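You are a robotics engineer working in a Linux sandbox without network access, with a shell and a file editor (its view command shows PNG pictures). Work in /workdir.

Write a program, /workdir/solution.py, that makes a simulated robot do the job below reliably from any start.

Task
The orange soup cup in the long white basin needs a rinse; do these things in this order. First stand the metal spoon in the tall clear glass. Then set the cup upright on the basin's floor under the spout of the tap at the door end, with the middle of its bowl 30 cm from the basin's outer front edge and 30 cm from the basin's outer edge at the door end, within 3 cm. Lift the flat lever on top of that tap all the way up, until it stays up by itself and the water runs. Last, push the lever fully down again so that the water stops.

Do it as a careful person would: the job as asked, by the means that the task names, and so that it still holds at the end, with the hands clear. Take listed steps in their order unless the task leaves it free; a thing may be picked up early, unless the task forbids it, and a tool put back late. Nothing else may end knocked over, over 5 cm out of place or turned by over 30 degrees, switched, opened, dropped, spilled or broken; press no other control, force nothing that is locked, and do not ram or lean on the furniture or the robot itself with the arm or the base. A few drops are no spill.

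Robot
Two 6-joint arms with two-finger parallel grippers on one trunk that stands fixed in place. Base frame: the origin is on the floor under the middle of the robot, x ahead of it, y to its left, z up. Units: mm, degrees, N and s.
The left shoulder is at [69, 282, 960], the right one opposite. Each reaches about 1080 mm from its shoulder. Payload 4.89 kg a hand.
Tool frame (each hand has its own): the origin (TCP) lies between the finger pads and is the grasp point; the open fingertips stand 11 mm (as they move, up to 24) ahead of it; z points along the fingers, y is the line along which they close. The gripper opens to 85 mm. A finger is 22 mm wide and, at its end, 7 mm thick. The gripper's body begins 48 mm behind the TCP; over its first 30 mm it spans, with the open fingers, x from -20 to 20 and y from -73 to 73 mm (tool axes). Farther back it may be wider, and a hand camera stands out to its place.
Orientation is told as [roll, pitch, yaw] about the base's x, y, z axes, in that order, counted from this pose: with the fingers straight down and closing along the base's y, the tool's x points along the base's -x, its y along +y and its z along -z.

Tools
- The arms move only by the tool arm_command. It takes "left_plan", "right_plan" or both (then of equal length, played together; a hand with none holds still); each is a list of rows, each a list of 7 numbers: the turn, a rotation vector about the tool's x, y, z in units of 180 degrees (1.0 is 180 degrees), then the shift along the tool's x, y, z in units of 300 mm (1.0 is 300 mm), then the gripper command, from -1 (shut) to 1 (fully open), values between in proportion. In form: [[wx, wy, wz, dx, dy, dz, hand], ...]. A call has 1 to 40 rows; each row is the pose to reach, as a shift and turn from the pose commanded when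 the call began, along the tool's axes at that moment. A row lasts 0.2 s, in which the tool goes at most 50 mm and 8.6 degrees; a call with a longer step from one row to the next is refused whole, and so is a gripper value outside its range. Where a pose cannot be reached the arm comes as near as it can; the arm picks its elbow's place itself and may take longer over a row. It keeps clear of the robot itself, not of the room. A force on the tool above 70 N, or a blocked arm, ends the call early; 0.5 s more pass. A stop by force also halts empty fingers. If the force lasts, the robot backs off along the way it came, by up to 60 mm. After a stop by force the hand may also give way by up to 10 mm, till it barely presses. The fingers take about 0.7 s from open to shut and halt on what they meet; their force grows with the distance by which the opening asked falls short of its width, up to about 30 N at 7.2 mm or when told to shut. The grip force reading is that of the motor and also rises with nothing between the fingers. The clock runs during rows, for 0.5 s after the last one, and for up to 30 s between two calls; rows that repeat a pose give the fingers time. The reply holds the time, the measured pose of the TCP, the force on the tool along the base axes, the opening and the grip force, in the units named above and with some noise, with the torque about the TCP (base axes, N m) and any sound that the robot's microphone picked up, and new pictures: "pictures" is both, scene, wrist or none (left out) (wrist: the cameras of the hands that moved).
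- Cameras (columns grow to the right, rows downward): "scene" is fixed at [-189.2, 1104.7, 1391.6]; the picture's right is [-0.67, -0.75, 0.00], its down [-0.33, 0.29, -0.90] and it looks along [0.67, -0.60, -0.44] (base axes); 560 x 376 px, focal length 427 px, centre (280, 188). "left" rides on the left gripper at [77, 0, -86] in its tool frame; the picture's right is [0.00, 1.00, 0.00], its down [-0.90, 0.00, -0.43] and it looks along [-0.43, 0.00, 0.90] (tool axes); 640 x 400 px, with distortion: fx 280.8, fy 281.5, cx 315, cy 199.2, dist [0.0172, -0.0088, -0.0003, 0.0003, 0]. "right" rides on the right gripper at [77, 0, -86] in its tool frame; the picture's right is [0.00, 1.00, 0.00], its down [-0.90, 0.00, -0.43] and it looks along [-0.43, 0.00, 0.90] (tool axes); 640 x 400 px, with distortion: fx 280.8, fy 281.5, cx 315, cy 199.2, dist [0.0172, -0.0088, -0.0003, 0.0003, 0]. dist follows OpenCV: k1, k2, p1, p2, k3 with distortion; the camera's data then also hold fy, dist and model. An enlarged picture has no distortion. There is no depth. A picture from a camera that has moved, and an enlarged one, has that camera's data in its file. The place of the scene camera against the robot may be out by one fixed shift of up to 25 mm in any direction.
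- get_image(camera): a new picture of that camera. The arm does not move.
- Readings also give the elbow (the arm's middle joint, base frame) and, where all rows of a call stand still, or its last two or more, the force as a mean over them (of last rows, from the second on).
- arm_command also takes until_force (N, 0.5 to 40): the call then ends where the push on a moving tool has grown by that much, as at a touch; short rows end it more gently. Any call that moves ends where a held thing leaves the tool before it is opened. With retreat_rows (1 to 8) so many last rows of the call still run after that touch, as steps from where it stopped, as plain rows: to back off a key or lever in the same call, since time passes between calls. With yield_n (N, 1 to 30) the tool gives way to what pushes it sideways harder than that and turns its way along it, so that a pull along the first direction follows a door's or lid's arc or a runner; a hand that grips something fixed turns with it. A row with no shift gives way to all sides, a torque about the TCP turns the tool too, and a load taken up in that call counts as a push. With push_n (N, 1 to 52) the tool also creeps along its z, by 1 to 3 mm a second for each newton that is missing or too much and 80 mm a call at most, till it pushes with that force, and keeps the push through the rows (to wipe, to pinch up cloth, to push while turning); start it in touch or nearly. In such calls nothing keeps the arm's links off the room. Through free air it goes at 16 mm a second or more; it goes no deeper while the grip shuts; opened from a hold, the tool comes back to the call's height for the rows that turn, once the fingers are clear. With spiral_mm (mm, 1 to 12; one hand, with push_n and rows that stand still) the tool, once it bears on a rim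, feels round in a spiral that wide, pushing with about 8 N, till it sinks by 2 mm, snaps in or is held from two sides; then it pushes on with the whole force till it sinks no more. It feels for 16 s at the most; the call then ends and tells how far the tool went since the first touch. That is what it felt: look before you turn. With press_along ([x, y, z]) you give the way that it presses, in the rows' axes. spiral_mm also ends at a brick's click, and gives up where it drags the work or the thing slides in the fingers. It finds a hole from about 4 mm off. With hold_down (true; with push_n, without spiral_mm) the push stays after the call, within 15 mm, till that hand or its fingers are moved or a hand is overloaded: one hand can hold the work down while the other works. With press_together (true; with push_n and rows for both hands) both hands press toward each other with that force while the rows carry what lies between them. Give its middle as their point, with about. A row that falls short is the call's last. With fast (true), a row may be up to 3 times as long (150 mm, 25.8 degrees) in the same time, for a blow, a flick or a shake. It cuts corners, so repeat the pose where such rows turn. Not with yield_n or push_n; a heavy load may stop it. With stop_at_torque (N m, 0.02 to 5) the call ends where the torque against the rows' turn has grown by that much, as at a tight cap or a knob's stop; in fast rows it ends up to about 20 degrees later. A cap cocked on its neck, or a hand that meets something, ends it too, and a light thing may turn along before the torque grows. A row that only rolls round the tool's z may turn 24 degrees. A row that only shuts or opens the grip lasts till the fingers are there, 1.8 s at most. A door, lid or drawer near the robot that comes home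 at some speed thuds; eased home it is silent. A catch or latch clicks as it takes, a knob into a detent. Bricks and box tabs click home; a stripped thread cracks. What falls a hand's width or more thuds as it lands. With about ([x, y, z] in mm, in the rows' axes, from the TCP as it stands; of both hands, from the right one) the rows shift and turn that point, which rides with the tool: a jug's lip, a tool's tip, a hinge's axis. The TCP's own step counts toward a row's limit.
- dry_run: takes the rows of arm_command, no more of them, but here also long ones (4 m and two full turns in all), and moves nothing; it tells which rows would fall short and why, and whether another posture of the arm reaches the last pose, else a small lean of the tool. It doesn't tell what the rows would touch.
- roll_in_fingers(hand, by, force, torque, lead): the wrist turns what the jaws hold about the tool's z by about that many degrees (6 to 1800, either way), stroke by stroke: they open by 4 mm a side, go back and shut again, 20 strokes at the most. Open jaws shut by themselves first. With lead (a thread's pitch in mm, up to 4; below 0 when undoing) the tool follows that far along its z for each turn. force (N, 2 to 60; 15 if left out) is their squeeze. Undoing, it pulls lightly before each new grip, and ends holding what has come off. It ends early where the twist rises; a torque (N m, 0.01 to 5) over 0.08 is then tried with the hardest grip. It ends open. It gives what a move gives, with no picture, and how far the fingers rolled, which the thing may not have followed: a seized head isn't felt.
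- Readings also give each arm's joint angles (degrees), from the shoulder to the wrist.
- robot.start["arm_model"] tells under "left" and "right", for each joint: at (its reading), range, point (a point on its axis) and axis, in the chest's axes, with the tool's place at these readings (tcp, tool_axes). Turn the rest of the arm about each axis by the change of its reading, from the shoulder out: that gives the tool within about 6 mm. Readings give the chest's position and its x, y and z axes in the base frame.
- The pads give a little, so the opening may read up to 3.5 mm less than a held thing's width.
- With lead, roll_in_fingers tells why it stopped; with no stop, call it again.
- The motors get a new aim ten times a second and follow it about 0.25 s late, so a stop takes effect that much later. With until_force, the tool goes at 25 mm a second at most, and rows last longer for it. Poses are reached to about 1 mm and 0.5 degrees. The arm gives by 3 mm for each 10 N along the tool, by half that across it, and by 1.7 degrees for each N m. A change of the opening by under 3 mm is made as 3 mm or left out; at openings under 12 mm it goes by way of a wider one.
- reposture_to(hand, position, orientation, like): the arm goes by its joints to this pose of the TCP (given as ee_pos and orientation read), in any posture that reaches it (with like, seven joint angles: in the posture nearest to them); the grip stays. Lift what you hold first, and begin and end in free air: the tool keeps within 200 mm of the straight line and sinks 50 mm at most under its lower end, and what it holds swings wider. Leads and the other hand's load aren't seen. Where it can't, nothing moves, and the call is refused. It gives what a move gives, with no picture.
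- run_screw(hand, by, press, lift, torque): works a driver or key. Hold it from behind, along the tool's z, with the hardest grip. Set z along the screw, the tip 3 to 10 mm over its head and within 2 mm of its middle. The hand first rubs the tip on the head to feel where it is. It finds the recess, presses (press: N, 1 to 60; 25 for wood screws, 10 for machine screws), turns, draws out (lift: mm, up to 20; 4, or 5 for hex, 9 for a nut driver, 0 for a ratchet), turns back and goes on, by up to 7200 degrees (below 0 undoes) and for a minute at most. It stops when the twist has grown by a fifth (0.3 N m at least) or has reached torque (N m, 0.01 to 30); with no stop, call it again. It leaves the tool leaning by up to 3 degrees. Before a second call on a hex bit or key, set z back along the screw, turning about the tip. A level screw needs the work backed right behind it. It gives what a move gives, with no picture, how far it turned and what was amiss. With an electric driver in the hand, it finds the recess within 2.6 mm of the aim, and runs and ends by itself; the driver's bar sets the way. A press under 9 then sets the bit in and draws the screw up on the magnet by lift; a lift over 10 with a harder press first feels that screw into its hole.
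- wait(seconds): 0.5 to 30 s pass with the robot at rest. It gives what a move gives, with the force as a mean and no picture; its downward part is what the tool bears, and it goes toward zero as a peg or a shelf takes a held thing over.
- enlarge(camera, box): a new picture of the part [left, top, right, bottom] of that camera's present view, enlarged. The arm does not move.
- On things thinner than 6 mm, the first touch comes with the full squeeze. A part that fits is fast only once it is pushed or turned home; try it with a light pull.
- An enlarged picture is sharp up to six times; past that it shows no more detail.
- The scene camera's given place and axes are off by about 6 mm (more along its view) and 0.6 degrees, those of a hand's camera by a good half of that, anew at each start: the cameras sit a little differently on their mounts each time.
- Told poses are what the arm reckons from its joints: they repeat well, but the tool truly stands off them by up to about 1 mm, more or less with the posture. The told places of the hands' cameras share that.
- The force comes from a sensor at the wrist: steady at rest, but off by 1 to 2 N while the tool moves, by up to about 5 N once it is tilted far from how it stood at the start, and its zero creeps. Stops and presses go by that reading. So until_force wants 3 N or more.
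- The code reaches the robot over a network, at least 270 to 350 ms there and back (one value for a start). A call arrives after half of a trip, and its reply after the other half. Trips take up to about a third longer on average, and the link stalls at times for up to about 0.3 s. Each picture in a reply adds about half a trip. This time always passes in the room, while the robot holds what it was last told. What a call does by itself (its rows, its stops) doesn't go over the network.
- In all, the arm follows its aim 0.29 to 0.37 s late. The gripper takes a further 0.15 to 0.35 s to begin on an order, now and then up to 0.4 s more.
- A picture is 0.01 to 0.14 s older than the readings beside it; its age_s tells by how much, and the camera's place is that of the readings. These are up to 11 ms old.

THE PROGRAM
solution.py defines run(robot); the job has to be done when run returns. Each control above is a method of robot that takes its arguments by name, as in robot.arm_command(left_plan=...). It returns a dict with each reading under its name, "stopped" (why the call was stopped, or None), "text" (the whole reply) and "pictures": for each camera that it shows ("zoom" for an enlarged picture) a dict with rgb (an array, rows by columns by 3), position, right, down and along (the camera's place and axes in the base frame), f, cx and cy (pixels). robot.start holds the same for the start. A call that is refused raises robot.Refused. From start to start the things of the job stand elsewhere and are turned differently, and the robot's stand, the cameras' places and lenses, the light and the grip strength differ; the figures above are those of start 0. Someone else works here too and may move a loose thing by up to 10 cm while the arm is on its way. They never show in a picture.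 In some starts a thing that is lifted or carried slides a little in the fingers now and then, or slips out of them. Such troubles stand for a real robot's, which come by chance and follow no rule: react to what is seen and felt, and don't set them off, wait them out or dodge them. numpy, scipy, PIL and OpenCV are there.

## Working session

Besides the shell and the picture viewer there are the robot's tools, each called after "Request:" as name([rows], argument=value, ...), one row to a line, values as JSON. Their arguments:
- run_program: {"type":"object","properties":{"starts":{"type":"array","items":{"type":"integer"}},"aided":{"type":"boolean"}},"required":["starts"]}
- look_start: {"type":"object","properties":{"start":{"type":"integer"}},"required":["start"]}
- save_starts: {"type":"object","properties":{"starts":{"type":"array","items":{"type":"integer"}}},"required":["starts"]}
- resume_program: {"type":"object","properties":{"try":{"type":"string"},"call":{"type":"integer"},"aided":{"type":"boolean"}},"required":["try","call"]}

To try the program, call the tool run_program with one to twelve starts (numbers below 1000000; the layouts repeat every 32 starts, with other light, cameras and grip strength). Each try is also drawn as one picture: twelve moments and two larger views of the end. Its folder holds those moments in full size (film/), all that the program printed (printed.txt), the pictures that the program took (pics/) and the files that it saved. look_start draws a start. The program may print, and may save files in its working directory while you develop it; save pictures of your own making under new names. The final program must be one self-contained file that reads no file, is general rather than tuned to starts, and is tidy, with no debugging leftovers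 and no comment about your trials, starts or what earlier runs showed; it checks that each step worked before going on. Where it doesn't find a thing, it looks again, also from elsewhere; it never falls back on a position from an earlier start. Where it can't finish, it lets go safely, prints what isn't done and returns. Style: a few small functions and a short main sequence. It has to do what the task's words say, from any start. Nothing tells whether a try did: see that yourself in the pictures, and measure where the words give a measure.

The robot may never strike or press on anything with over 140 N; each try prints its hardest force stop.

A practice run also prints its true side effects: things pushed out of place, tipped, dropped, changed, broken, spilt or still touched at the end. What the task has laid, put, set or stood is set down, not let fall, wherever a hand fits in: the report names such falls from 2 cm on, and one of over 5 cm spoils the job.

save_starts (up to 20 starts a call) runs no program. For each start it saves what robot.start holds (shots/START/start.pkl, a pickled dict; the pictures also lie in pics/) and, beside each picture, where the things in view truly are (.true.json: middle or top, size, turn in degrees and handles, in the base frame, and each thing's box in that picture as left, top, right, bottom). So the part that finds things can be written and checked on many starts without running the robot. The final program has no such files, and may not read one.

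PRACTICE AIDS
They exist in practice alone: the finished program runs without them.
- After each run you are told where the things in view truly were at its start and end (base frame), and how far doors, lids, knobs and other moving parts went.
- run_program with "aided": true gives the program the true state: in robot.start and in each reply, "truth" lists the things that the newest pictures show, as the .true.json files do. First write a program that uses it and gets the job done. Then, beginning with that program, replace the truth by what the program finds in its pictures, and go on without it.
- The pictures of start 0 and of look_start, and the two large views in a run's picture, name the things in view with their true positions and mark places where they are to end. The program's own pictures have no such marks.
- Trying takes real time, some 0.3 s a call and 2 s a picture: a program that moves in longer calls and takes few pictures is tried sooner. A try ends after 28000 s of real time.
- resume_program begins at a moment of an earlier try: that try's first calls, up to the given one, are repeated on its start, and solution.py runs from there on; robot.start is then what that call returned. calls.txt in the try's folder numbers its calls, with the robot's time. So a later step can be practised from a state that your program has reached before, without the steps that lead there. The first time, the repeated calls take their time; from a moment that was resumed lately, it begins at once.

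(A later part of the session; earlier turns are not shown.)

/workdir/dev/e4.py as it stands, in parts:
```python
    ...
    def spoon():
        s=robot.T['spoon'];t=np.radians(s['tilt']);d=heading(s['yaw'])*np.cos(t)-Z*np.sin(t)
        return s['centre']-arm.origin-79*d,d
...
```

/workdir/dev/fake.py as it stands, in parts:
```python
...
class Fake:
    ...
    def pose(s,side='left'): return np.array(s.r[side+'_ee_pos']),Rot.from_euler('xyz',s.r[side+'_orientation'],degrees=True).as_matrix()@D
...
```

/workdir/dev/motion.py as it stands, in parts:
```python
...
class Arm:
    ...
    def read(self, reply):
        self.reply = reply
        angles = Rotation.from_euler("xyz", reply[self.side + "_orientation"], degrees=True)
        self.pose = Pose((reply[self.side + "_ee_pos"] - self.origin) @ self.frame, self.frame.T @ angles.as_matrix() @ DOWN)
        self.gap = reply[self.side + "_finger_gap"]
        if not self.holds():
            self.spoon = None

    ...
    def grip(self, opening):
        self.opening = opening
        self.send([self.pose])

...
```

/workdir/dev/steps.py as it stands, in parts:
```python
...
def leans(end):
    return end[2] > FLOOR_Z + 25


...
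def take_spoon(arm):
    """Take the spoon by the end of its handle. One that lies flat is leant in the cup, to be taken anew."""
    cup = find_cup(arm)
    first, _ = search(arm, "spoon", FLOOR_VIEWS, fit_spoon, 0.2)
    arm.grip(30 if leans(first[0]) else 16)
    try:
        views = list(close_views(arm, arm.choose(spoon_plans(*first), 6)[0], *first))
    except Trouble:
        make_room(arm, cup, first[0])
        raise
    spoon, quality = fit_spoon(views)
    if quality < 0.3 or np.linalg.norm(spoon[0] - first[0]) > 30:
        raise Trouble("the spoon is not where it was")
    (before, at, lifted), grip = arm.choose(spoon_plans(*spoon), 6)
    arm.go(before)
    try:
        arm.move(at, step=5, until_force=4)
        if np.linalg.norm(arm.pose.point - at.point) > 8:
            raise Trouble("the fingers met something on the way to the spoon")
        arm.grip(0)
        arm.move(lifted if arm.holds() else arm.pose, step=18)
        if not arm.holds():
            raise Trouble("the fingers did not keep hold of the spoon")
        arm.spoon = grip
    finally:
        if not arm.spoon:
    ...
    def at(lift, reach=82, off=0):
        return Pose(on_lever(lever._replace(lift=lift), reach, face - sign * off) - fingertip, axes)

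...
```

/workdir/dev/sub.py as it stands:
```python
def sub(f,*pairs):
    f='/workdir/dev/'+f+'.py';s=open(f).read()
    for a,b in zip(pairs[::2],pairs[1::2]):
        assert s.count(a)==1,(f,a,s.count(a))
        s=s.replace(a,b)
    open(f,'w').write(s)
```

Request:
run_program(starts=[1,30,32,4,5,6], aided=true)

```text
start 1: the program ran to its end; ended at 123 s after 71 calls; force stops 0; side effects: none; picture: runs/019_start1/film.png
truly, at the start (base frame, mm): spoon middle [488.0, 1.0, 755.0], turned 71.0 degrees; tall glass middle [651.0, -5.0, 873.0], turned -176.0 degrees; soup cup middle [489.0, 9.0, 736.0], turned -108.0 degrees; trough basin top [410.0, 450.0, 697.0], turned -180.0 degrees; right basin tap lever middle [622.0, 128.0, 976.0], turned to -0.0 degrees (shut 0.0, open 28.0); wet wipes pack middle [623.0, 365.0, 1263.0], turned -90.0 degrees; mild shampoo pump middle [638.0, 364.0, 1019.0], slid to -0.0 (shut 0.0, open 14.0); toothbrush cup middle [622.0, -88.0, 1287.0], turned -172.0 degrees; cream tin lid middle [622.0, 45.0, 1249.0], turned 180.0 degrees; cream tin middle [622.0, 45.0, 1237.0], turned 180.0 degrees; hand soap pump middle [637.0, 497.0, 974.0], slid to -0.0 (shut 0.0, open 14.0); right basin tap temperature knob middle [640.0, 135.0, 951.0], turned to -22.0 degrees (shut -50.0, open 50.0); mild shampoo bottle middle [642.0, 362.0, 885.0], turned -88.0 degrees; door handle middle [524.0, -359.0, 1061.0], turned to -0.0 degrees (shut 0.0, open 35.0); hand soap bottle middle [642.0, 495.0, 862.0], turned -85.0 degrees; toilet roll middle [623.0, 747.0, 1282.0], turned -80.0 degrees
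truly, at the end (base frame, mm): spoon middle [651.0, -10.0, 873.0], turned -177.0 degrees; tall glass middle [651.0, -5.0, 873.0], turned -176.0 degrees; soup cup middle [489.0, 9.0, 736.0], turned -108.0 degrees; trough basin top [410.0, 450.0, 697.0], turned -180.0 degrees; right basin tap lever middle [622.0, 128.0, 976.0], turned to -0.0 degrees (shut 0.0, open 28.0); right basin tap temperature knob middle [640.0, 135.0, 951.0], turned to -22.0 degrees (shut -50.0, open 50.0); cream tin middle [622.0, 45.0, 1237.0], turned 180.0 degrees; door handle middle [524.0, -359.0, 1061.0], turned to -0.0 degrees (shut 0.0, open 35.0); cream tin lid middle [622.0, 45.0, 1249.0], turned 180.0 degrees; toothbrush cup middle [622.0, -88.0, 1287.0], turned -172.0 degrees; toothbrush middle [634.0, -86.0, 1331.0], turned 50.0 degrees; toothbrush middle [644.0, -75.0, 1330.0], turned 9.0 degrees; mild shampoo pump middle [638.0, 364.0, 1019.0], slid to -0.0 (shut 0.0, open 14.0); mild shampoo bottle middle [642.0, 362.0, 885.0], turned -88.0 degrees; bathroom door middle [544.0, -619.0, 1007.0], turned to 85.6 degrees (shut 0.0, open 88.0); wet wipes pack middle [623.0, 365.0, 1263.0], turned -90.0 degrees
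truly, parts that move: right basin tap lever turns from 0 (shut) to 28 (open) degrees: -0 at the start, -0 to -0 on the way, -0 at the end; mild shampoo pump slides from 0 (shut) to 14 (open) mm: -0 at the start, -0 to -0 on the way, -0 at the end; hand soap pump slides from 0 (shut) to 14 (open) mm: -0 at the start, -0 to -0 on the way, -0 at the end; right basin tap temperature knob turns from -50 (shut) to 50 (open) degrees: -22 at the start, -22 to -22 on the way, -22 at the end; door handle turns from 0 (shut) to 35 (open) degrees: -0 at the start, -0 to -0 on the way, -0 at the end; bathroom door turns from 0 (shut) to 88 (open) degrees: 85.6 at the start, 85.6 to 85.6 on the way, 85.6 at the end; vanity upper right drawer slides from 0 (shut) to 370 (open) mm: 0 at the start, 0 to 0 on the way, 0 at the end

start 30: the program ran to its end; ended at 177 s after 96 calls; force stops 0; side effects: none; picture: runs/019_start30/film.png
truly, at the start (base frame, mm): spoon middle [538.0, -49.0, 755.0], turned 71.0 degrees; tall glass middle [681.0, -120.0, 873.0], turned -131.0 degrees; soup cup middle [539.0, -41.0, 736.0], turned -108.0 degrees; trough basin top [460.0, 400.0, 697.0], turned -180.0 degrees; right basin tap lever middle [672.0, 78.0, 976.0], turned to -0.0 degrees (shut 0.0, open 28.0); wet wipes pack middle [673.0, 315.0, 1263.0], turned -90.0 degrees; toothbrush cup middle [672.0, -138.0, 1287.0], turned -172.0 degrees; mild shampoo pump middle [688.0, 314.0, 1019.0], slid to -0.0 (shut 0.0, open 14.0); toothbrush middle [684.0, -136.0, 1331.0], turned 50.0 degrees; door handle middle [574.0, -409.0, 1061.0], turned to -0.0 degrees (shut 0.0, open 35.0); right basin tap temperature knob middle [690.0, 85.0, 951.0], turned to -22.0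 degrees (shut -50.0, open 50.0); hand soap pump middle [687.0, 447.0, 974.0], slid to -0.0 (shut 0.0, open 14.0); mild shampoo bottle middle [692.0, 312.0, 885.0], turned -88.0 degrees; hand soap bottle middle [692.0, 445.0, 862.0], turned -85.0 degrees
truly, at the end (base frame, mm): spoon middle [697.0, -118.0, 872.0], turned -179.0 degrees; tall glass middle [681.0, -120.0, 873.0], turned -131.0 degrees; soup cup middle [418.0, -70.0, 737.0], turned -101.0 degrees; trough basin top [460.0, 400.0, 697.0], turned -180.0 degrees; right basin tap lever middle [672.0, 78.0, 976.0], turned to -0.0 degrees (shut 0.0, open 28.0); right basin tap temperature knob middle [690.0, 85.0, 951.0], turned to -22.0 degrees (shut -50.0, open 50.0); cream tin middle [672.0, -5.0, 1237.0], turned 180.0 degrees; cream tin lid middle [672.0, -5.0, 1249.0], turned 180.0 degrees; door handle middle [574.0, -409.0, 1061.0], turned to -0.0 degrees (shut 0.0, open 35.0); toothbrush cup middle [672.0, -138.0, 1287.0], turned -172.0 degrees; toothbrush middle [684.0, -136.0, 1331.0], turned 50.0 degrees; toothbrush middle [694.0, -125.0, 1330.0], turned 9.0 degrees; mild shampoo pump middle [688.0, 314.0, 1019.0], slid to -0.0 (shut 0.0, open 14.0); mild shampoo bottle middle [692.0, 312.0, 885.0], turned -88.0 degrees; wet wipes pack middle [673.0, 315.0, 1263.0], turned -90.0 degrees
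truly, parts that move: right basin tap lever turns from 0 (shut) to 28 (open) degrees: -0 at the start, -0 to -0 on the way, -0 at the end; mild shampoo pump slides from 0 (shut) to 14 (open) mm: -0 at the start, -0 to -0 on the way, -0 at the end; door handle turns from 0 (shut) to 35 (open) degrees: -0 at the start, -0 to -0 on the way, -0 at the end; right basin tap temperature knob turns from -50 (shut) to 50 (open) degrees: -22 at the start, -22 to -22 on the way, -22 at the end; hand soap pump slides from 0 (shut) to 14 (open) mm: -0 at the start, -0 to -0 on the way, -0 at the end; vanity upper right drawer slides from 0 (shut) to 370 (open) mm: 0 at the start, 0 to 0 on the way, 0 at the end

start 32: the program ran to its end; ended at 124 s after 70 calls; force stops 0; side effects: none; picture: runs/019_start32/film.png
truly, at the start (base frame, mm): spoon middle [538.0, 1.0, 755.0], turned 71.0 degrees; tall glass middle [712.0, -76.0, 873.0], turned -122.0 degrees; soup cup middle [539.0, 9.0, 736.0], turned -108.0 degrees; trough basin top [460.0, 450.0, 697.0], turned -180.0 degrees; right basin tap lever middle [672.0, 128.0, 976.0], turned to -0.0 degrees (shut 0.0, open 28.0); wet wipes pack middle [673.0, 365.0, 1263.0], turned -90.0 degrees; toothbrush cup middle [672.0, -88.0, 1287.0], turned -172.0 degrees; toothbrush middle [684.0, -86.0, 1331.0], turned 50.0 degrees; cream tin lid middle [672.0, 45.0, 1249.0], turned 180.0 degrees; mild shampoo pump middle [688.0, 364.0, 1019.0], slid to -0.0 (shut 0.0, open 14.0); cream tin middle [672.0, 45.0, 1237.0], turned 180.0 degrees; toothbrush middle [694.0, -75.0, 1330.0], turned 9.0 degrees; door handle middle [574.0, -359.0, 1061.0], turned to -0.0 degrees (shut 0.0, open 35.0); hand soap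 pump middle [687.0, 497.0, 974.0], slid to -0.0 (shut 0.0, open 14.0); right basin tap temperature knob middle [690.0, 135.0, 951.0], turned to -22.0 degrees (shut -50.0, open 50.0); mild shampoo bottle middle [692.0, 362.0, 885.0], turned -88.0 degrees
truly, at the end (base frame, mm): spoon middle [725.0, -76.0, 873.0], turned -38.0 degrees; tall glass middle [712.0, -76.0, 873.0], turned -122.0 degrees; soup cup middle [539.0, 9.0, 736.0], turned -108.0 degrees; trough basin top [460.0, 450.0, 697.0], turned -180.0 degrees; right basin tap lever middle [672.0, 128.0, 976.0], turned to -0.0 degrees (shut 0.0, open 28.0); right basin tap temperature knob middle [690.0, 135.0, 951.0], turned to -22.0 degrees (shut -50.0, open 50.0); cream tin middle [672.0, 45.0, 1237.0], turned 180.0 degrees; cream tin lid middle [672.0, 45.0, 1249.0], turned 180.0 degrees; door handle middle [574.0, -359.0, 1061.0], turned to -0.0 degrees (shut 0.0, open 35.0); toothbrush cup middle [672.0, -88.0, 1287.0], turned -172.0 degrees; toothbrush middle [684.0, -86.0, 1331.0], turned 50.0 degrees; toothbrush middle [694.0, -75.0, 1330.0], turned 9.0 degrees; mild shampoo pump middle [688.0, 364.0, 1019.0], slid to -0.0 (shut 0.0, open 14.0); mild shampoo bottle middle [692.0, 362.0, 885.0], turned -88.0 degrees; wet wipes pack middle [673.0, 365.0, 1263.0], turned -90.0 degrees; bathroom door middle [594.0, -619.0, 1007.0], turned to 85.6 degrees (shut 0.0, open 88.0)
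truly, parts that move: right basin tap lever turns from 0 (shut) to 28 (open) degrees: -0 at the start, -0 to -0 on the way, -0 at the end; mild shampoo pump slides from 0 (shut) to 14 (open) mm: -0 at the start, -0 to -0 on the way, -0 at the end; door handle turns from 0 (shut) to 35 (open) degrees: -0 at the start, -0 to -0 on the way, -0 at the end; hand soap pump slides from 0 (shut) to 14 (open) mm: -0 at the start, -0 to -0 on the way, -0 at the end; right basin tap temperature knob turns from -50 (shut) to 50 (open) degrees: -22 at the start, -22 to -22 on the way, -22 at the end; bathroom door turns from 0 (shut) to 88 (open) degrees: 85.6 at the start, 85.6 to 85.6 on the way, 85.6 at the end; vanity upper right drawer slides from 0 (shut) to 370 (open) mm: 0 at the start, 0 to 0 on the way, 0 at the end

start 4: the program ran to its end; ended at 297 s after 173 calls; force stops 0; side effects: none; picture: runs/019_start4/film.png
truly, at the start (base frame, mm): spoon middle [538.0, 51.0, 755.0], turned 71.0 degrees; tall glass middle [690.0, 20.0, 873.0], turned -158.0 degrees; soup cup middle [539.0, 59.0, 736.0], turned -108.0 degrees; trough basin top [460.0, 500.0, 697.0], turned 180.0 degrees; right basin tap lever middle [672.0, 178.0, 976.0], turned to -0.0 degrees (shut 0.0, open 28.0); toothbrush cup middle [672.0, -38.0, 1287.0], turned -172.0 degrees; wet wipes pack middle [673.0, 415.0, 1263.0], turned -90.0 degrees; cream tin middle [672.0, 95.0, 1237.0], turned 180.0 degrees; cream tin lid middle [672.0, 95.0, 1249.0], turned 180.0 degrees; door handle middle [574.0, -309.0, 1061.0], turned to -0.0 degrees (shut 0.0, open 35.0); mild shampoo pump middle [688.0, 414.0, 1019.0], slid to -0.0 (shut 0.0, open 14.0); right basin tap temperature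 knob middle [690.0, 185.0, 951.0], turned to -22.0 degrees (shut -50.0, open 50.0); hand soap pump middle [687.0, 547.0, 974.0], slid to -0.0 (shut 0.0, open 14.0); mild shampoo bottle middle [692.0, 412.0, 885.0], turned -88.0 degrees
truly, at the end (base frame, mm): spoon middle [690.0, 21.0, 873.0], turned -178.0 degrees; tall glass middle [690.0, 20.0, 873.0], turned -158.0 degrees; soup cup middle [539.0, 59.0, 736.0], turned -108.0 degrees; trough basin top [460.0, 500.0, 697.0], turned 180.0 degrees; right basin tap lever middle [672.0, 178.0, 976.0], turned to -0.0 degrees (shut 0.0, open 28.0); right basin tap temperature knob middle [690.0, 185.0, 951.0], turned to -22.0 degrees (shut -50.0, open 50.0); cream tin middle [672.0, 95.0, 1237.0], turned 180.0 degrees; cream tin lid middle [672.0, 95.0, 1249.0], turned 180.0 degrees; door handle middle [574.0, -309.0, 1061.0], turned to -0.0 degrees (shut 0.0, open 35.0); toothbrush cup middle [672.0, -38.0, 1287.0], turned -172.0 degrees; mild shampoo pump middle [688.0, 414.0, 1019.0], slid to -0.0 (shut 0.0, open 14.0); mild shampoo bottle middle [692.0, 412.0, 885.0], turned -88.0 degrees; bathroom door middle [593.0, -569.0, 1007.0], turned to 85.6 degrees (shut 0.0, open 88.0); wet wipes pack middle [673.0, 415.0, 1263.0], turned -90.0 degrees
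truly, parts that move: right basin tap lever turns from 0 (shut) to 28 (open) degrees: -0 at the start, -0 to -0 on the way, -0 at the end; door handle turns from 0 (shut) to 35 (open) degrees: -0 at the start, -0 to -0 on the way, -0 at the end; mild shampoo pump slides from 0 (shut) to 14 (open) mm: -0 at the start, -0 to -0 on the way, -0 at the end; right basin tap temperature knob turns from -50 (shut) to 50 (open) degrees: -22 at the start, -22 to -22 on the way, -22 at the end; hand soap pump slides from 0 (shut) to 14 (open) mm: -0 at the start, -0 to -0 on the way, -0 at the end; bathroom door turns from 0 (shut) to 88 (open) degrees: 85.6 at the start, 85.6 to 85.6 on the way, 85.6 at the end; vanity upper right drawer slides from 0 (shut) to 370 (open) mm: 0 at the start, 0 to 0 on the way, 0 at the end

start 5: the program ran to its end; ended at 312 s after 177 calls; force stops 0; side effects: none; picture: runs/019_start5/film.png
truly, at the start (base frame, mm): spoon middle [488.0, 1.0, 755.0], turned 71.0 degrees; tall glass middle [639.0, -50.0, 873.0], turned 109.0 degrees; soup cup middle [489.0, 9.0, 736.0], turned -108.0 degrees; trough basin top [410.0, 450.0, 697.0], turned 180.0 degrees; right basin tap lever middle [622.0, 128.0, 976.0], turned to -0.0 degrees (shut 0.0, open 28.0); wet wipes pack middle [623.0, 365.0, 1263.0], turned -90.0 degrees; toothbrush cup middle [622.0, -88.0, 1287.0], turned -172.0 degrees; toothbrush middle [634.0, -87.0, 1331.0], turned 50.0 degrees; toothbrush middle [644.0, -76.0, 1330.0], turned 9.0 degrees; cream tin middle [622.0, 45.0, 1237.0], turned 180.0 degrees; cream tin lid middle [622.0, 45.0, 1249.0], turned 180.0 degrees; mild shampoo pump middle [638.0, 364.0, 1019.0], slid to -0.0 (shut 0.0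, open 14.0); door handle middle [524.0, -359.0, 1061.0], turned to -0.0 degrees (shut 0.0, open 35.0); right basin tap temperature knob middle [640.0, 135.0, 951.0], turned to -22.0 degrees (shut -50.0, open 50.0); hand soap pump middle [637.0, 497.0, 974.0], slid to -0.0 (shut 0.0, open 14.0); mild shampoo bottle middle [642.0, 362.0, 885.0], turned -88.0 degrees
truly, at the end (base frame, mm): spoon middle [655.0, -51.0, 872.0], turned 175.0 degrees; tall glass middle [639.0, -50.0, 873.0], turned 109.0 degrees; soup cup middle [489.0, 9.0, 736.0], turned -108.0 degrees; trough basin top [410.0, 450.0, 697.0], turned 180.0 degrees; right basin tap lever middle [622.0, 128.0, 976.0], turned to -0.0 degrees (shut 0.0, open 28.0); right basin tap temperature knob middle [640.0, 135.0, 951.0], turned to -22.0 degrees (shut -50.0, open 50.0); cream tin middle [622.0, 45.0, 1237.0], turned 180.0 degrees; door handle middle [524.0, -359.0, 1061.0], turned to -0.0 degrees (shut 0.0, open 35.0); cream tin lid middle [622.0, 45.0, 1249.0], turned 180.0 degrees; toothbrush cup middle [622.0, -88.0, 1287.0], turned -172.0 degrees; toothbrush middle [634.0, -87.0, 1331.0], turned 50.0 degrees; toothbrush middle [644.0, -76.0, 1330.0], turned 9.0 degrees; mild shampoo pump middle [638.0, 364.0, 1019.0], slid to -0.0 (shut 0.0, open 14.0); mild shampoo bottle middle [642.0, 362.0, 885.0], turned -88.0 degrees; bathroom door middle [543.0, -619.0, 1007.0], turned to 85.6 degrees (shut 0.0, open 88.0); wet wipes pack middle [623.0, 365.0, 1263.0], turned -90.0 degrees
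truly, parts that move: right basin tap lever turns from 0 (shut) to 28 (open) degrees: -0 at the start, -0 to -0 on the way, -0 at the end; mild shampoo pump slides from 0 (shut) to 14 (open) mm: -0 at the start, -0 to -0 on the way, -0 at the end; door handle turns from 0 (shut) to 35 (open) degrees: -0 at the start, -0 to -0 on the way, -0 at the end; right basin tap temperature knob turns from -50 (shut) to 50 (open) degrees: -22 at the start, -22 to -22 on the way, -22 at the end; hand soap pump slides from 0 (shut) to 14 (open) mm: -0 at the start, -0 to -0 on the way, -0 at the end; bathroom door turns from 0 (shut) to 88 (open) degrees: 85.6 at the start, 85.6 to 85.6 on the way, 85.6 at the end

start 6: the program ran to its end; ended at 114 s after 70 calls; force stops 0; side effects: none; picture: runs/019_start6/film.png
truly, at the start (base frame, mm): spoon middle [538.0, 51.0, 755.0], turned 71.0 degrees; tall glass middle [682.0, -51.0, 873.0], turned 160.0 degrees; soup cup middle [539.0, 59.0, 736.0], turned -108.0 degrees; trough basin top [460.0, 500.0, 697.0], turned 180.0 degrees; right basin tap lever middle [672.0, 178.0, 976.0], turned to -0.0 degrees (shut 0.0, open 28.0); toothbrush cup middle [672.0, -38.0, 1287.0], turned -172.0 degrees; wet wipes pack middle [673.0, 415.0, 1263.0], turned -90.0 degrees; door handle middle [574.0, -309.0, 1061.0], turned to -0.0 degrees (shut 0.0, open 35.0); cream tin middle [672.0, 95.0, 1237.0], turned 180.0 degrees; cream tin lid middle [672.0, 95.0, 1249.0], turned 180.0 degrees; mild shampoo pump middle [688.0, 414.0, 1019.0], slid to -0.0 (shut 0.0, open 14.0); right basin tap temperature knob middle [690.0, 185.0, 951.0], turned to -22.0 degrees (shut -50.0, open 50.0); hand soap pump middle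 [687.0, 547.0, 974.0], slid to -0.0 (shut 0.0, open 14.0)
truly, at the end (base frame, mm): spoon middle [686.0, -45.0, 873.0], turned 0.0 degrees; tall glass middle [682.0, -51.0, 873.0], turned 160.0 degrees; soup cup middle [539.0, 59.0, 736.0], turned -108.0 degrees; trough basin top [460.0, 500.0, 697.0], turned 180.0 degrees; right basin tap lever middle [672.0, 178.0, 976.0], turned to -0.0 degrees (shut 0.0, open 28.0); right basin tap temperature knob middle [690.0, 185.0, 951.0], turned to -22.0 degrees (shut -50.0, open 50.0); cream tin middle [672.0, 95.0, 1237.0], turned 180.0 degrees; cream tin lid middle [672.0, 95.0, 1249.0], turned 180.0 degrees; door handle middle [574.0, -309.0, 1061.0], turned to -0.0 degrees (shut 0.0, open 35.0); toothbrush cup middle [672.0, -38.0, 1287.0], turned -172.0 degrees; toothbrush middle [694.0, -26.0, 1330.0], turned 9.0 degrees; mild shampoo pump middle [688.0, 414.0, 1019.0], slid to -0.0 (shut 0.0, open 14.0); mild shampoo bottle middle [692.0, 412.0, 885.0], turned -88.0 degrees; bathroom door middle [593.0, -569.0, 1007.0], turned to 85.6 degrees (shut 0.0, open 88.0); wet wipes pack middle [673.0, 415.0, 1263.0], turned -90.0 degrees
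truly, parts that move: right basin tap lever turns from 0 (shut) to 28 (open) degrees: -0 at the start, -0 to -0 on the way, -0 at the end; door handle turns from 0 (shut) to 35 (open) degrees: -0 at the start, -0 to -0 on the way, -0 at the end; mild shampoo pump slides from 0 (shut) to 14 (open) mm: -0 at the start, -0 to -0 on the way, -0 at the end; right basin tap temperature knob turns from -50 (shut) to 50 (open) degrees: -22 at the start, -22 to -22 on the way, -22 at the end; hand soap pump slides from 0 (shut) to 14 (open) mm: -0 at the start, -0 to -0 on the way, -0 at the end; bathroom door turns from 0 (shut) to 88 (open) degrees: 85.6 at the start, 85.6 to 85.6 on the way, 85.6 at the end; vanity upper right drawer slides from 0 (shut) to 370 (open) mm: 0 at the start, 0 to 0 on the way, 0 at the end
```

```bash
cd /workdir && for s in 1 30 32 4 5 6; do echo == $s; sed -n '/DROP/,$p' runs/019_start$s/log.txt | grep -v '^  \. \|# pic\|fit_glass\|fit_cup\|moved' | cut -c1-150; done
```

```text
== 1
DROP 0 [285.83593819 126.24299724 929.5       ]
stand_spoon: dropped on purpose
  = fit_spoon [283.64, 114.54, 801.26, 0.34, 0.74, -0.58, 0.4] cpu 1.0
  = fit_spoon [284.69, 114.63, 799.67, 0.33, 0.74, -0.59, 0.59] cpu 0.9
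  = fit_held_spoon [-5.71, 0.0, 6.59, 43.13, 0.0, 0.69] cpu 0.0
  = fit_standing_spoon [2.75, -3.32, 7.5, -1.25, 0.39] cpu 0.2
Done: the spoon stands in the glass, the cup is rinsed and the tap is shut.
== 30
DROP 1 [276.41863184 113.22760831 968.1       ]
stand_spoon: dropped on purpose
  = fit_spoon [392.93, 156.56, 804.56, -0.74, 0.31, -0.6, 0.49] cpu 1.0
   ## spoon {'centre': [571.0, -21.0, 756.0], 'yaw': 168.0, 'tilt': 142, 'foot_top_z': [705.0, 807.0]}
stand_spoon: there is no room for the hand
  = fit_spoon [276.71, 153.75, 802.65, -0.77, 0.13, -0.63, 0.48] cpu 1.1
  = fit_spoon [278.01, 153.54, 802.48, -0.78, 0.13, -0.61, 0.55] cpu 1.1
  = fit_held_spoon [-4.37, 0.0, 7.84, 42.61, 0.0, 0.82] cpu 0.1
  = fit_standing_spoon [27.11, 1.39, 6.1, 2.19, 0.52] cpu 0.3
Done: the spoon stands in the glass, the cup is rinsed and the tap is shut.
== 32
DROP 2 [ 292.84671765  113.68998316 1007.4       ]
stand_spoon: dropped on purpose
  = fit_spoon [334.74, 108.74, 798.29, -0.18, 0.81, -0.56, 0.41] cpu 1.0
  = fit_spoon [334.47, 109.59, 801.33, -0.17, 0.8, -0.58, 0.5] cpu 1.0
  = fit_held_spoon [-7.3, 0.0, 7.94, 50.91, 0.0, 0.55] cpu 0.0
  = fit_standing_spoon [10.31, 1.25, 11.99, -1.09, 0.4] cpu 0.3
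Done: the spoon stands in the glass, the cup is rinsed and the tap is shut.
== 4
DROP 3 [ 269.9677254   123.09071975 1059.8       ]
stand_spoon: dropped on purpose
  = fit_spoon [199.3, 245.83, 699.42, 0.34, -0.94, 0.01, 0.67] cpu 0.9
  = fit_spoon [199.28, 242.97, 697.52, 0.35, -0.94, 0.07, 0.51] cpu 0.8
stand_spoon: the fingers met something on the way to the spoon
  = fit_spoon [199.37, 245.26, 699.41, 0.34, -0.94, 0.02, 0.68] cpu 1.0
  = fit_spoon [200.22, 243.23, 696.32, 0.35, -0.94, 0.06, 0.49] cpu 1.0
stand_spoon: the fingers met something on the way to the spoon
  = fit_spoon [199.47, 244.96, 699.7, 0.34, -0.94, 0.0, 0.67] cpu 1.0
  = fit_spoon [199.29, 243.46, 698.58, 0.35, -0.94, 0.02, 0.51] cpu 0.9
stand_spoon: the fingers met something on the way to the spoon
  = fit_spoon [199.4, 245.09, 700.42, 0.34, -0.94, -0.0, 0.71] cpu 1.1
  = fit_spoon [198.14, 243.22, 701.47, 0.35, -0.93, 0.03, 0.52] cpu 1.1
  = fit_spoon [328.83, 106.68, 803.19, -0.13, 0.77, -0.63, 0.53] cpu 0.9
  = fit_spoon [328.87, 106.62, 796.62, -0.15, 0.79, -0.59, 0.6] cpu 1.1
  = fit_held_spoon [-6.73, 0.0, 5.63, 43.43, 0.0, 0.89] cpu 0.1
  = fit_standing_spoon [1.56, 0.86, -3.7, 2.06, 0.54] cpu 0.2
Done: the spoon stands in the glass, the cup is rinsed and the tap is shut.
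== 5
DROP 4 [ 297.6543163   123.20917278 1122.1       ]
stand_spoon: dropped on purpose
   ## spoon {'centre': [370.0, -5.0, 704.0], 'yaw': -72.0, 'tilt': 179, 'foot_top_z': [699.0, 708.0]}
  = fit_spoon [163.67, 240.77, 699.89, 0.31, -0.95, 0.0, 0.6] cpu 0.9
  = fit_spoon [162.08, 242.49, 696.05, 0.33, -0.94, 0.07, 0.45] cpu 1.0
stand_spoon: the fingers met something on the way to the spoon
  = fit_spoon [163.76, 240.03, 700.01, 0.31, -0.95, -0.01, 0.62] cpu 1.0
  = fit_spoon [163.95, 241.13, 698.57, 0.31, -0.95, 0.04, 0.55] cpu 0.9
stand_spoon: the fingers met something on the way to the spoon
  = fit_spoon [163.69, 240.31, 699.08, 0.31, -0.95, 0.0, 0.61] cpu 1.1
  = fit_spoon [164.39, 241.26, 698.19, 0.31, -0.95, 0.04, 0.54] cpu 0.9
stand_spoon: the fingers met something on the way to the spoon
  = fit_spoon [163.74, 240.52, 700.41, 0.31, -0.95, -0.0, 0.6] cpu 1.1
  = fit_spoon [164.54, 239.85, 702.9, 0.31, -0.95, -0.01, 0.45] cpu 1.2
  = fit_spoon [371.72, 130.01, 797.22, -0.55, 0.64, -0.54, 0.53] cpu 1.1
  = fit_spoon [368.35, 132.05, 804.07, -0.47, 0.61, -0.63, 0.69] cpu 1.0
  = fit_held_spoon [-5.86, 0.0, 7.85, 47.01, -12.0, 0.83] cpu 0.1
  = fit_standing_spoon [29.15, -2.58, 4.06, -0.77, 0.69] cpu 0.3
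Done: the spoon stands in the glass, the cup is rinsed and the tap is shut.
== 6
DROP 5 [281.35130619 116.00217179 946.6       ]
stand_spoon: dropped on purpose
  = fit_spoon [348.57, 112.54, 801.17, -0.25, 0.74, -0.62, 0.48] cpu 1.1
  = fit_spoon [347.14, 114.27, 801.86, -0.24, 0.74, -0.63, 0.57] cpu 1.0
  = fit_held_spoon [-7.01, 0.0, 6.46, 46.19, 0.0, 0.8] cpu 0.0
  = fit_standing_spoon [2.94, 7.32, 3.32, 6.89, 0.64] cpu 0.3
Done: the spoon stands in the glass, the cup is rinsed and the tap is shut.
```

```bash
cd /workdir && for s in 4 5; do echo == $s; sed -n '/DROP/,$p' runs/019_start$s/log.txt | grep -B1 -A5 'force on the tool' | cut -c1-125 | grep -v "pic\|^--" | tail -22; done; sed -n '/DROP/,$p' runs/019_start5/log.txt | grep -A12 'force on the tool' | tail -14 | cut -c1-125
```

```text
== 4
stand_spoon: the fingers met something on the way to the spoon
  . arm 139.5 [519.8, -69.9, 1024.5] [0.3, -48.0, 18.0] F [1.7, 0.2, 0.9] gap 20.0 elb 167.1 -66.9  
  . arm 141.4 [519.7, -69.8, 1024.2] [0.3, -48.0, 17.9] F [1.7, 0.3, 1.1] gap 85.2 elb 167.1 -66.9  
  . arm 168.9 [427.5, 130.7, 754.0] [-0.1, -15.1, -69.6] F [-0.8, 0.3, -0.2] gap 16.0 elb 229.0 -66.9  
  . arm 171.4 [429.7, 124.3, 725.5] [0.3, -15.0, -69.7] F [-0.2, 0.4, 0.1] gap 16.0 elb 266.0 -66.9 stopped in row 9 (left ha
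  . arm 173.0 [429.7, 124.4, 725.5] [0.3, -15.0, -69.7] F [-0.4, 0.6, 0.2] gap 20.0 elb 266.0 -66.9  
  . arm 174.3 [427.7, 131.7, 754.7] [0.3, -15.1, -69.7] F [-0.3, 0.3, 0.2] gap 20.0 elb 228.1 -66.9  
stand_spoon: the fingers met something on the way to the spoon
  . arm 179.0 [521.1, -69.4, 1024.4] [0.3, -48.0, 17.9] F [0.5, -0.1, 0.4] gap 20.0 elb 168.0 -66.9  
  . arm 181.1 [521.2, -69.3, 1024.7] [0.2, -48.0, 17.9] F [0.8, -0.3, 0.5] gap 85.2 elb 168.0 -66.9  
  . arm 209.2 [431.4, 116.7, 758.6] [0.4, -0.1, -69.0] F [0.5, -0.3, 0.5] gap 16.0 elb 219.1 -66.9  
  . arm 211.9 [431.6, 116.7, 723.8] [-0.1, 0.0, -69.1] F [0.3, -0.7, 0.1] gap 16.0 elb 252.0 -66.9 stopped in row 8 (left han
  . arm 213.8 [431.5, 116.7, 723.9] [-0.1, 0.0, -69.0] F [0.3, -0.1, 0.1] gap 6.8 elb 252.0 -66.9  
  . arm 215.8 [431.2, 117.0, 808.8] [-0.1, 0.0, -69.0] F [0.6, 0.2, 0.1] gap 6.8 elb 173.9 -66.9  
  . arm 219.4 [493.1, 64.4, 861.4] [-19.4, 2.0, 15.1] F [-0.3, 0.0, -0.9] gap 6.8 elb 176.9 -66.9  
  . arm 223.0 [554.4, 9.5, 916.0] [-0.1, 38.1, 100.2] F [-0.4, 0.2, -1.0] gap 6.8 elb 206.0 -66.9  
  . arm 224.9 [554.6, 11.6, 840.5] [-0.2, 38.6, 100.0] F [-0.6, 0.0, -0.6] gap 6.8 elb 263.9 -66.9  
  . arm 227.3 [555.1, 10.3, 817.0] [-0.2, 38.6, 100.0] F [-0.8, -1.2, -0.5] gap 6.8 elb 282.9 -66.9 stopped in row 6 (left ha
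  . arm 228.8 [555.0, 10.3, 817.0] [-0.2, 38.6, 100.0] F [-0.8, -0.2, -0.9] gap 20.0 elb 282.9 -66.9  
  . arm 230.2 [551.8, 29.6, 840.8] [-0.2, 38.6, 100.0] F [-0.8, 0.2, -1.1] gap 20.0 elb 257.0 -66.9  
  . arm 235.0 [521.5, -69.1, 1025.1] [0.3, -47.8, 17.8] F [1.4, 0.0, 1.1] gap 20.0 elb 168.1 -66.9  
  . arm 237.1 [521.4, -68.9, 1024.9] [0.2, -47.8, 17.9] F [1.4, -0.1, 1.0] gap 85.2 elb 168.1 -66.9  
== 5
  . arm 113.3 [469.0, -121.9, 1025.2] [-0.2, -48.1, 17.9] F [-0.1, -3.1, 2.3] gap 85.3 elb 158.1 -67.1  
  . arm 140.0 [347.7, 62.4, 755.8] [0.2, 0.2, -72.3] F [-0.3, -0.3, 0.0] gap 16.0 elb 194.0 -67.1  
  . arm 142.6 [347.4, 62.7, 724.0] [0.1, 0.1, -72.4] F [0.4, -0.1, 1.0] gap 16.0 elb 223.0 -67.1 stopped in row 8 (left hand)
  . arm 144.4 [347.3, 62.7, 724.0] [0.1, 0.1, -72.4] F [0.1, -0.1, 0.3] gap 20.0 elb 223.0 -67.1  
  . arm 145.7 [347.0, 62.9, 753.7] [0.1, 0.1, -72.4] F [-0.9, -0.5, 0.2] gap 20.0 elb 196.0 -67.1  
stand_spoon: the fingers met something on the way to the spoon
  . arm 150.3 [470.3, -121.7, 1025.2] [-0.2, -47.8, 17.8] F [-0.2, -3.5, 2.8] gap 20.0 elb 158.0 -67.1  
  . arm 152.5 [470.2, -121.6, 1025.1] [-0.2, -47.8, 17.7] F [-0.2, -3.7, 2.6] gap 85.3 elb 158.0 -67.1  
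  . arm 179.8 [348.1, 62.5, 756.0] [0.0, 0.0, -72.4] F [-0.1, -0.5, 0.6] gap 16.4 elb 195.1 -67.1  
  . arm 182.5 [348.3, 62.3, 724.1] [-0.1, 0.0, -72.4] F [-0.5, -0.3, 1.7] gap 16.4 elb 224.1 -67.1 stopped in row 9 (left han
  . arm 184.3 [348.2, 62.2, 724.2] [0.3, 0.4, -72.4] F [-0.5, -0.3, 0.5] gap 20.4 elb 223.0 -67.1  
  . arm 185.6 [347.7, 62.3, 753.6] [0.4, 0.3, -72.4] F [-0.3, -0.5, 0.0] gap 20.4 elb 197.1 -67.1  
stand_spoon: the fingers met something on the way to the spoon
  . arm 190.2 [471.2, -120.9, 1025.6] [0.0, -47.7, 18.0] F [-0.2, -3.7, 2.6] gap 20.4 elb 158.2 -67.1  
  . arm 192.4 [471.4, -120.4, 1025.7] [0.0, -47.7, 17.9] F [-0.1, -3.7, 2.4] gap 85.3 elb 158.2 -67.1  
  . arm 224.6 [348.3, 60.7, 759.9] [0.0, 0.1, 107.4] F [-0.1, -0.6, 0.2] gap 16.4 elb 192.0 -67.1  
  . arm 227.5 [347.9, 61.0, 723.9] [0.1, 0.1, 107.9] F [0.0, -0.7, 1.2] gap 16.4 elb 224.0 -67.1 stopped in row 9 (left hand)
  . arm 229.0 [347.9, 60.9, 724.0] [0.0, 0.1, 107.9] F [0.2, -0.7, 0.8] gap 7.1 elb 224.0 -67.1  
  . arm 231.2 [347.9, 61.0, 809.7] [0.0, 0.0, 107.6] F [-0.2, -0.2, -0.3] gap 6.9 elb 148.1 -67.1  
  . arm 234.8 [447.0, 15.8, 864.5] [-18.5, -4.5, 26.2] F [-0.1, -0.5, 0.3] gap 6.9 elb 160.8 -67.1  
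  . arm 238.2 [536.2, -26.3, 915.5] [0.0, -36.7, -50.3] F [-0.7, -1.3, 0.9] gap 6.9 elb 198.9 -67.1  
  . arm 240.2 [537.3, -25.3, 841.1] [-0.2, -36.3, -50.1] F [-0.4, -1.1, 0.7] gap 6.9 elb 255.1 -67.1  
--
  . arm 227.5 [347.9, 61.0, 723.9] [0.1, 0.1, 107.9] F [0.0, -0.7, 1.2] gap 16.4 elb 224.0 -67.1 stopped in row 9 (left hand)
  . arm 229.0 [347.9, 60.9, 724.0] [0.0, 0.1, 107.9] F [0.2, -0.7, 0.8] gap 7.1 elb 224.0 -67.1  
  . arm 231.2 [347.9, 61.0, 809.7] [0.0, 0.0, 107.6] F [-0.2, -0.2, -0.3] gap 6.9 elb 148.1 -67.1  
  . arm 234.8 [447.0, 15.8, 864.5] [-18.5, -4.5, 26.2] F [-0.1, -0.5, 0.3] gap 6.9 elb 160.8 -67.1  
  . arm 238.2 [536.2, -26.3, 915.5] [0.0, -36.7, -50.3] F [-0.7, -1.3, 0.9] gap 6.9 elb 198.9 -67.1  
  . arm 240.2 [537.3, -25.3, 841.1] [-0.2, -36.3, -50.1] F [-0.4, -1.1, 0.7] gap 6.9 elb 255.1 -67.1  
  . arm 242.3 [537.3, -25.2, 815.9] [0.4, -36.5, -50.5] F [-0.5, -1.0, 0.8] gap 6.9 elb 275.1 -67.1  
  . arm 244.1 [537.4, -25.2, 816.0] [0.3, -36.5, -50.5] F [-0.6, -1.2, 1.0] gap 20.0 elb 275.1 -67.1  
  . arm 245.4 [526.7, -12.0, 839.7] [0.3, -36.5, -50.4] F [-0.6, -1.1, 0.5] gap 20.0 elb 251.2 -67.1  
  . arm 249.5 [469.1, -122.3, 1025.6] [-0.1, -48.0, 17.6] F [0.1, -3.7, 2.6] gap 20.0 elb 158.0 -67.1  
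  . arm 251.7 [469.1, -122.3, 1025.5] [0.0, -48.0, 17.6] F [0.1, -3.7, 2.7] gap 85.3 elb 158.0 -67.1  
  # pic 48 
  . arm 254.6 [470.4, 23.3, 1025.4] [0.0, -47.9, -10.5] F [-0.3, -2.9, 2.5] gap 85.3 elb 94.1 -67.1  
```

```bash
cd /workdir && python - <<'E'
exec(open('dev/sub.py').read())
sub('steps',"arm.grip(30 if leans(first[0]) else 16)","arm.grip(30 if leans(first[0]) else 20)",
"if np.linalg.norm(arm.pose.point - at.point) > 8:","if np.linalg.norm(arm.pose.point - at.point) > (8 if leans(spoon[0]) else 16):")
E
python dev/fake.py 0 8; cat dev/motion.py dev/vision.py dev/steps.py dev/rec.py > solution.py
```

```text
0 [ 230. -170.] [482.  94.] 141.8 57 24 1.5 ['Done: the spoon stands in the glass, the cup is ri'] ['spoon let go end [487.  94. 968.] tip [487.  94. 811.] rel glass [   5.    0. -157.] ori [  0. -45.   0.]'] [300. 300. 772.]
8 [ 180. -170.] [455. 239.] 169.8 67 26 1.8 ['Done: the spoon stands in the glass, the cup is ri'] ['spoon let go end [458. 237. 968.] tip [458. 237. 811.] rel glass [   3.   -2. -157.] ori [  0. -45.  50.]'] [300. 300. 772.]
```

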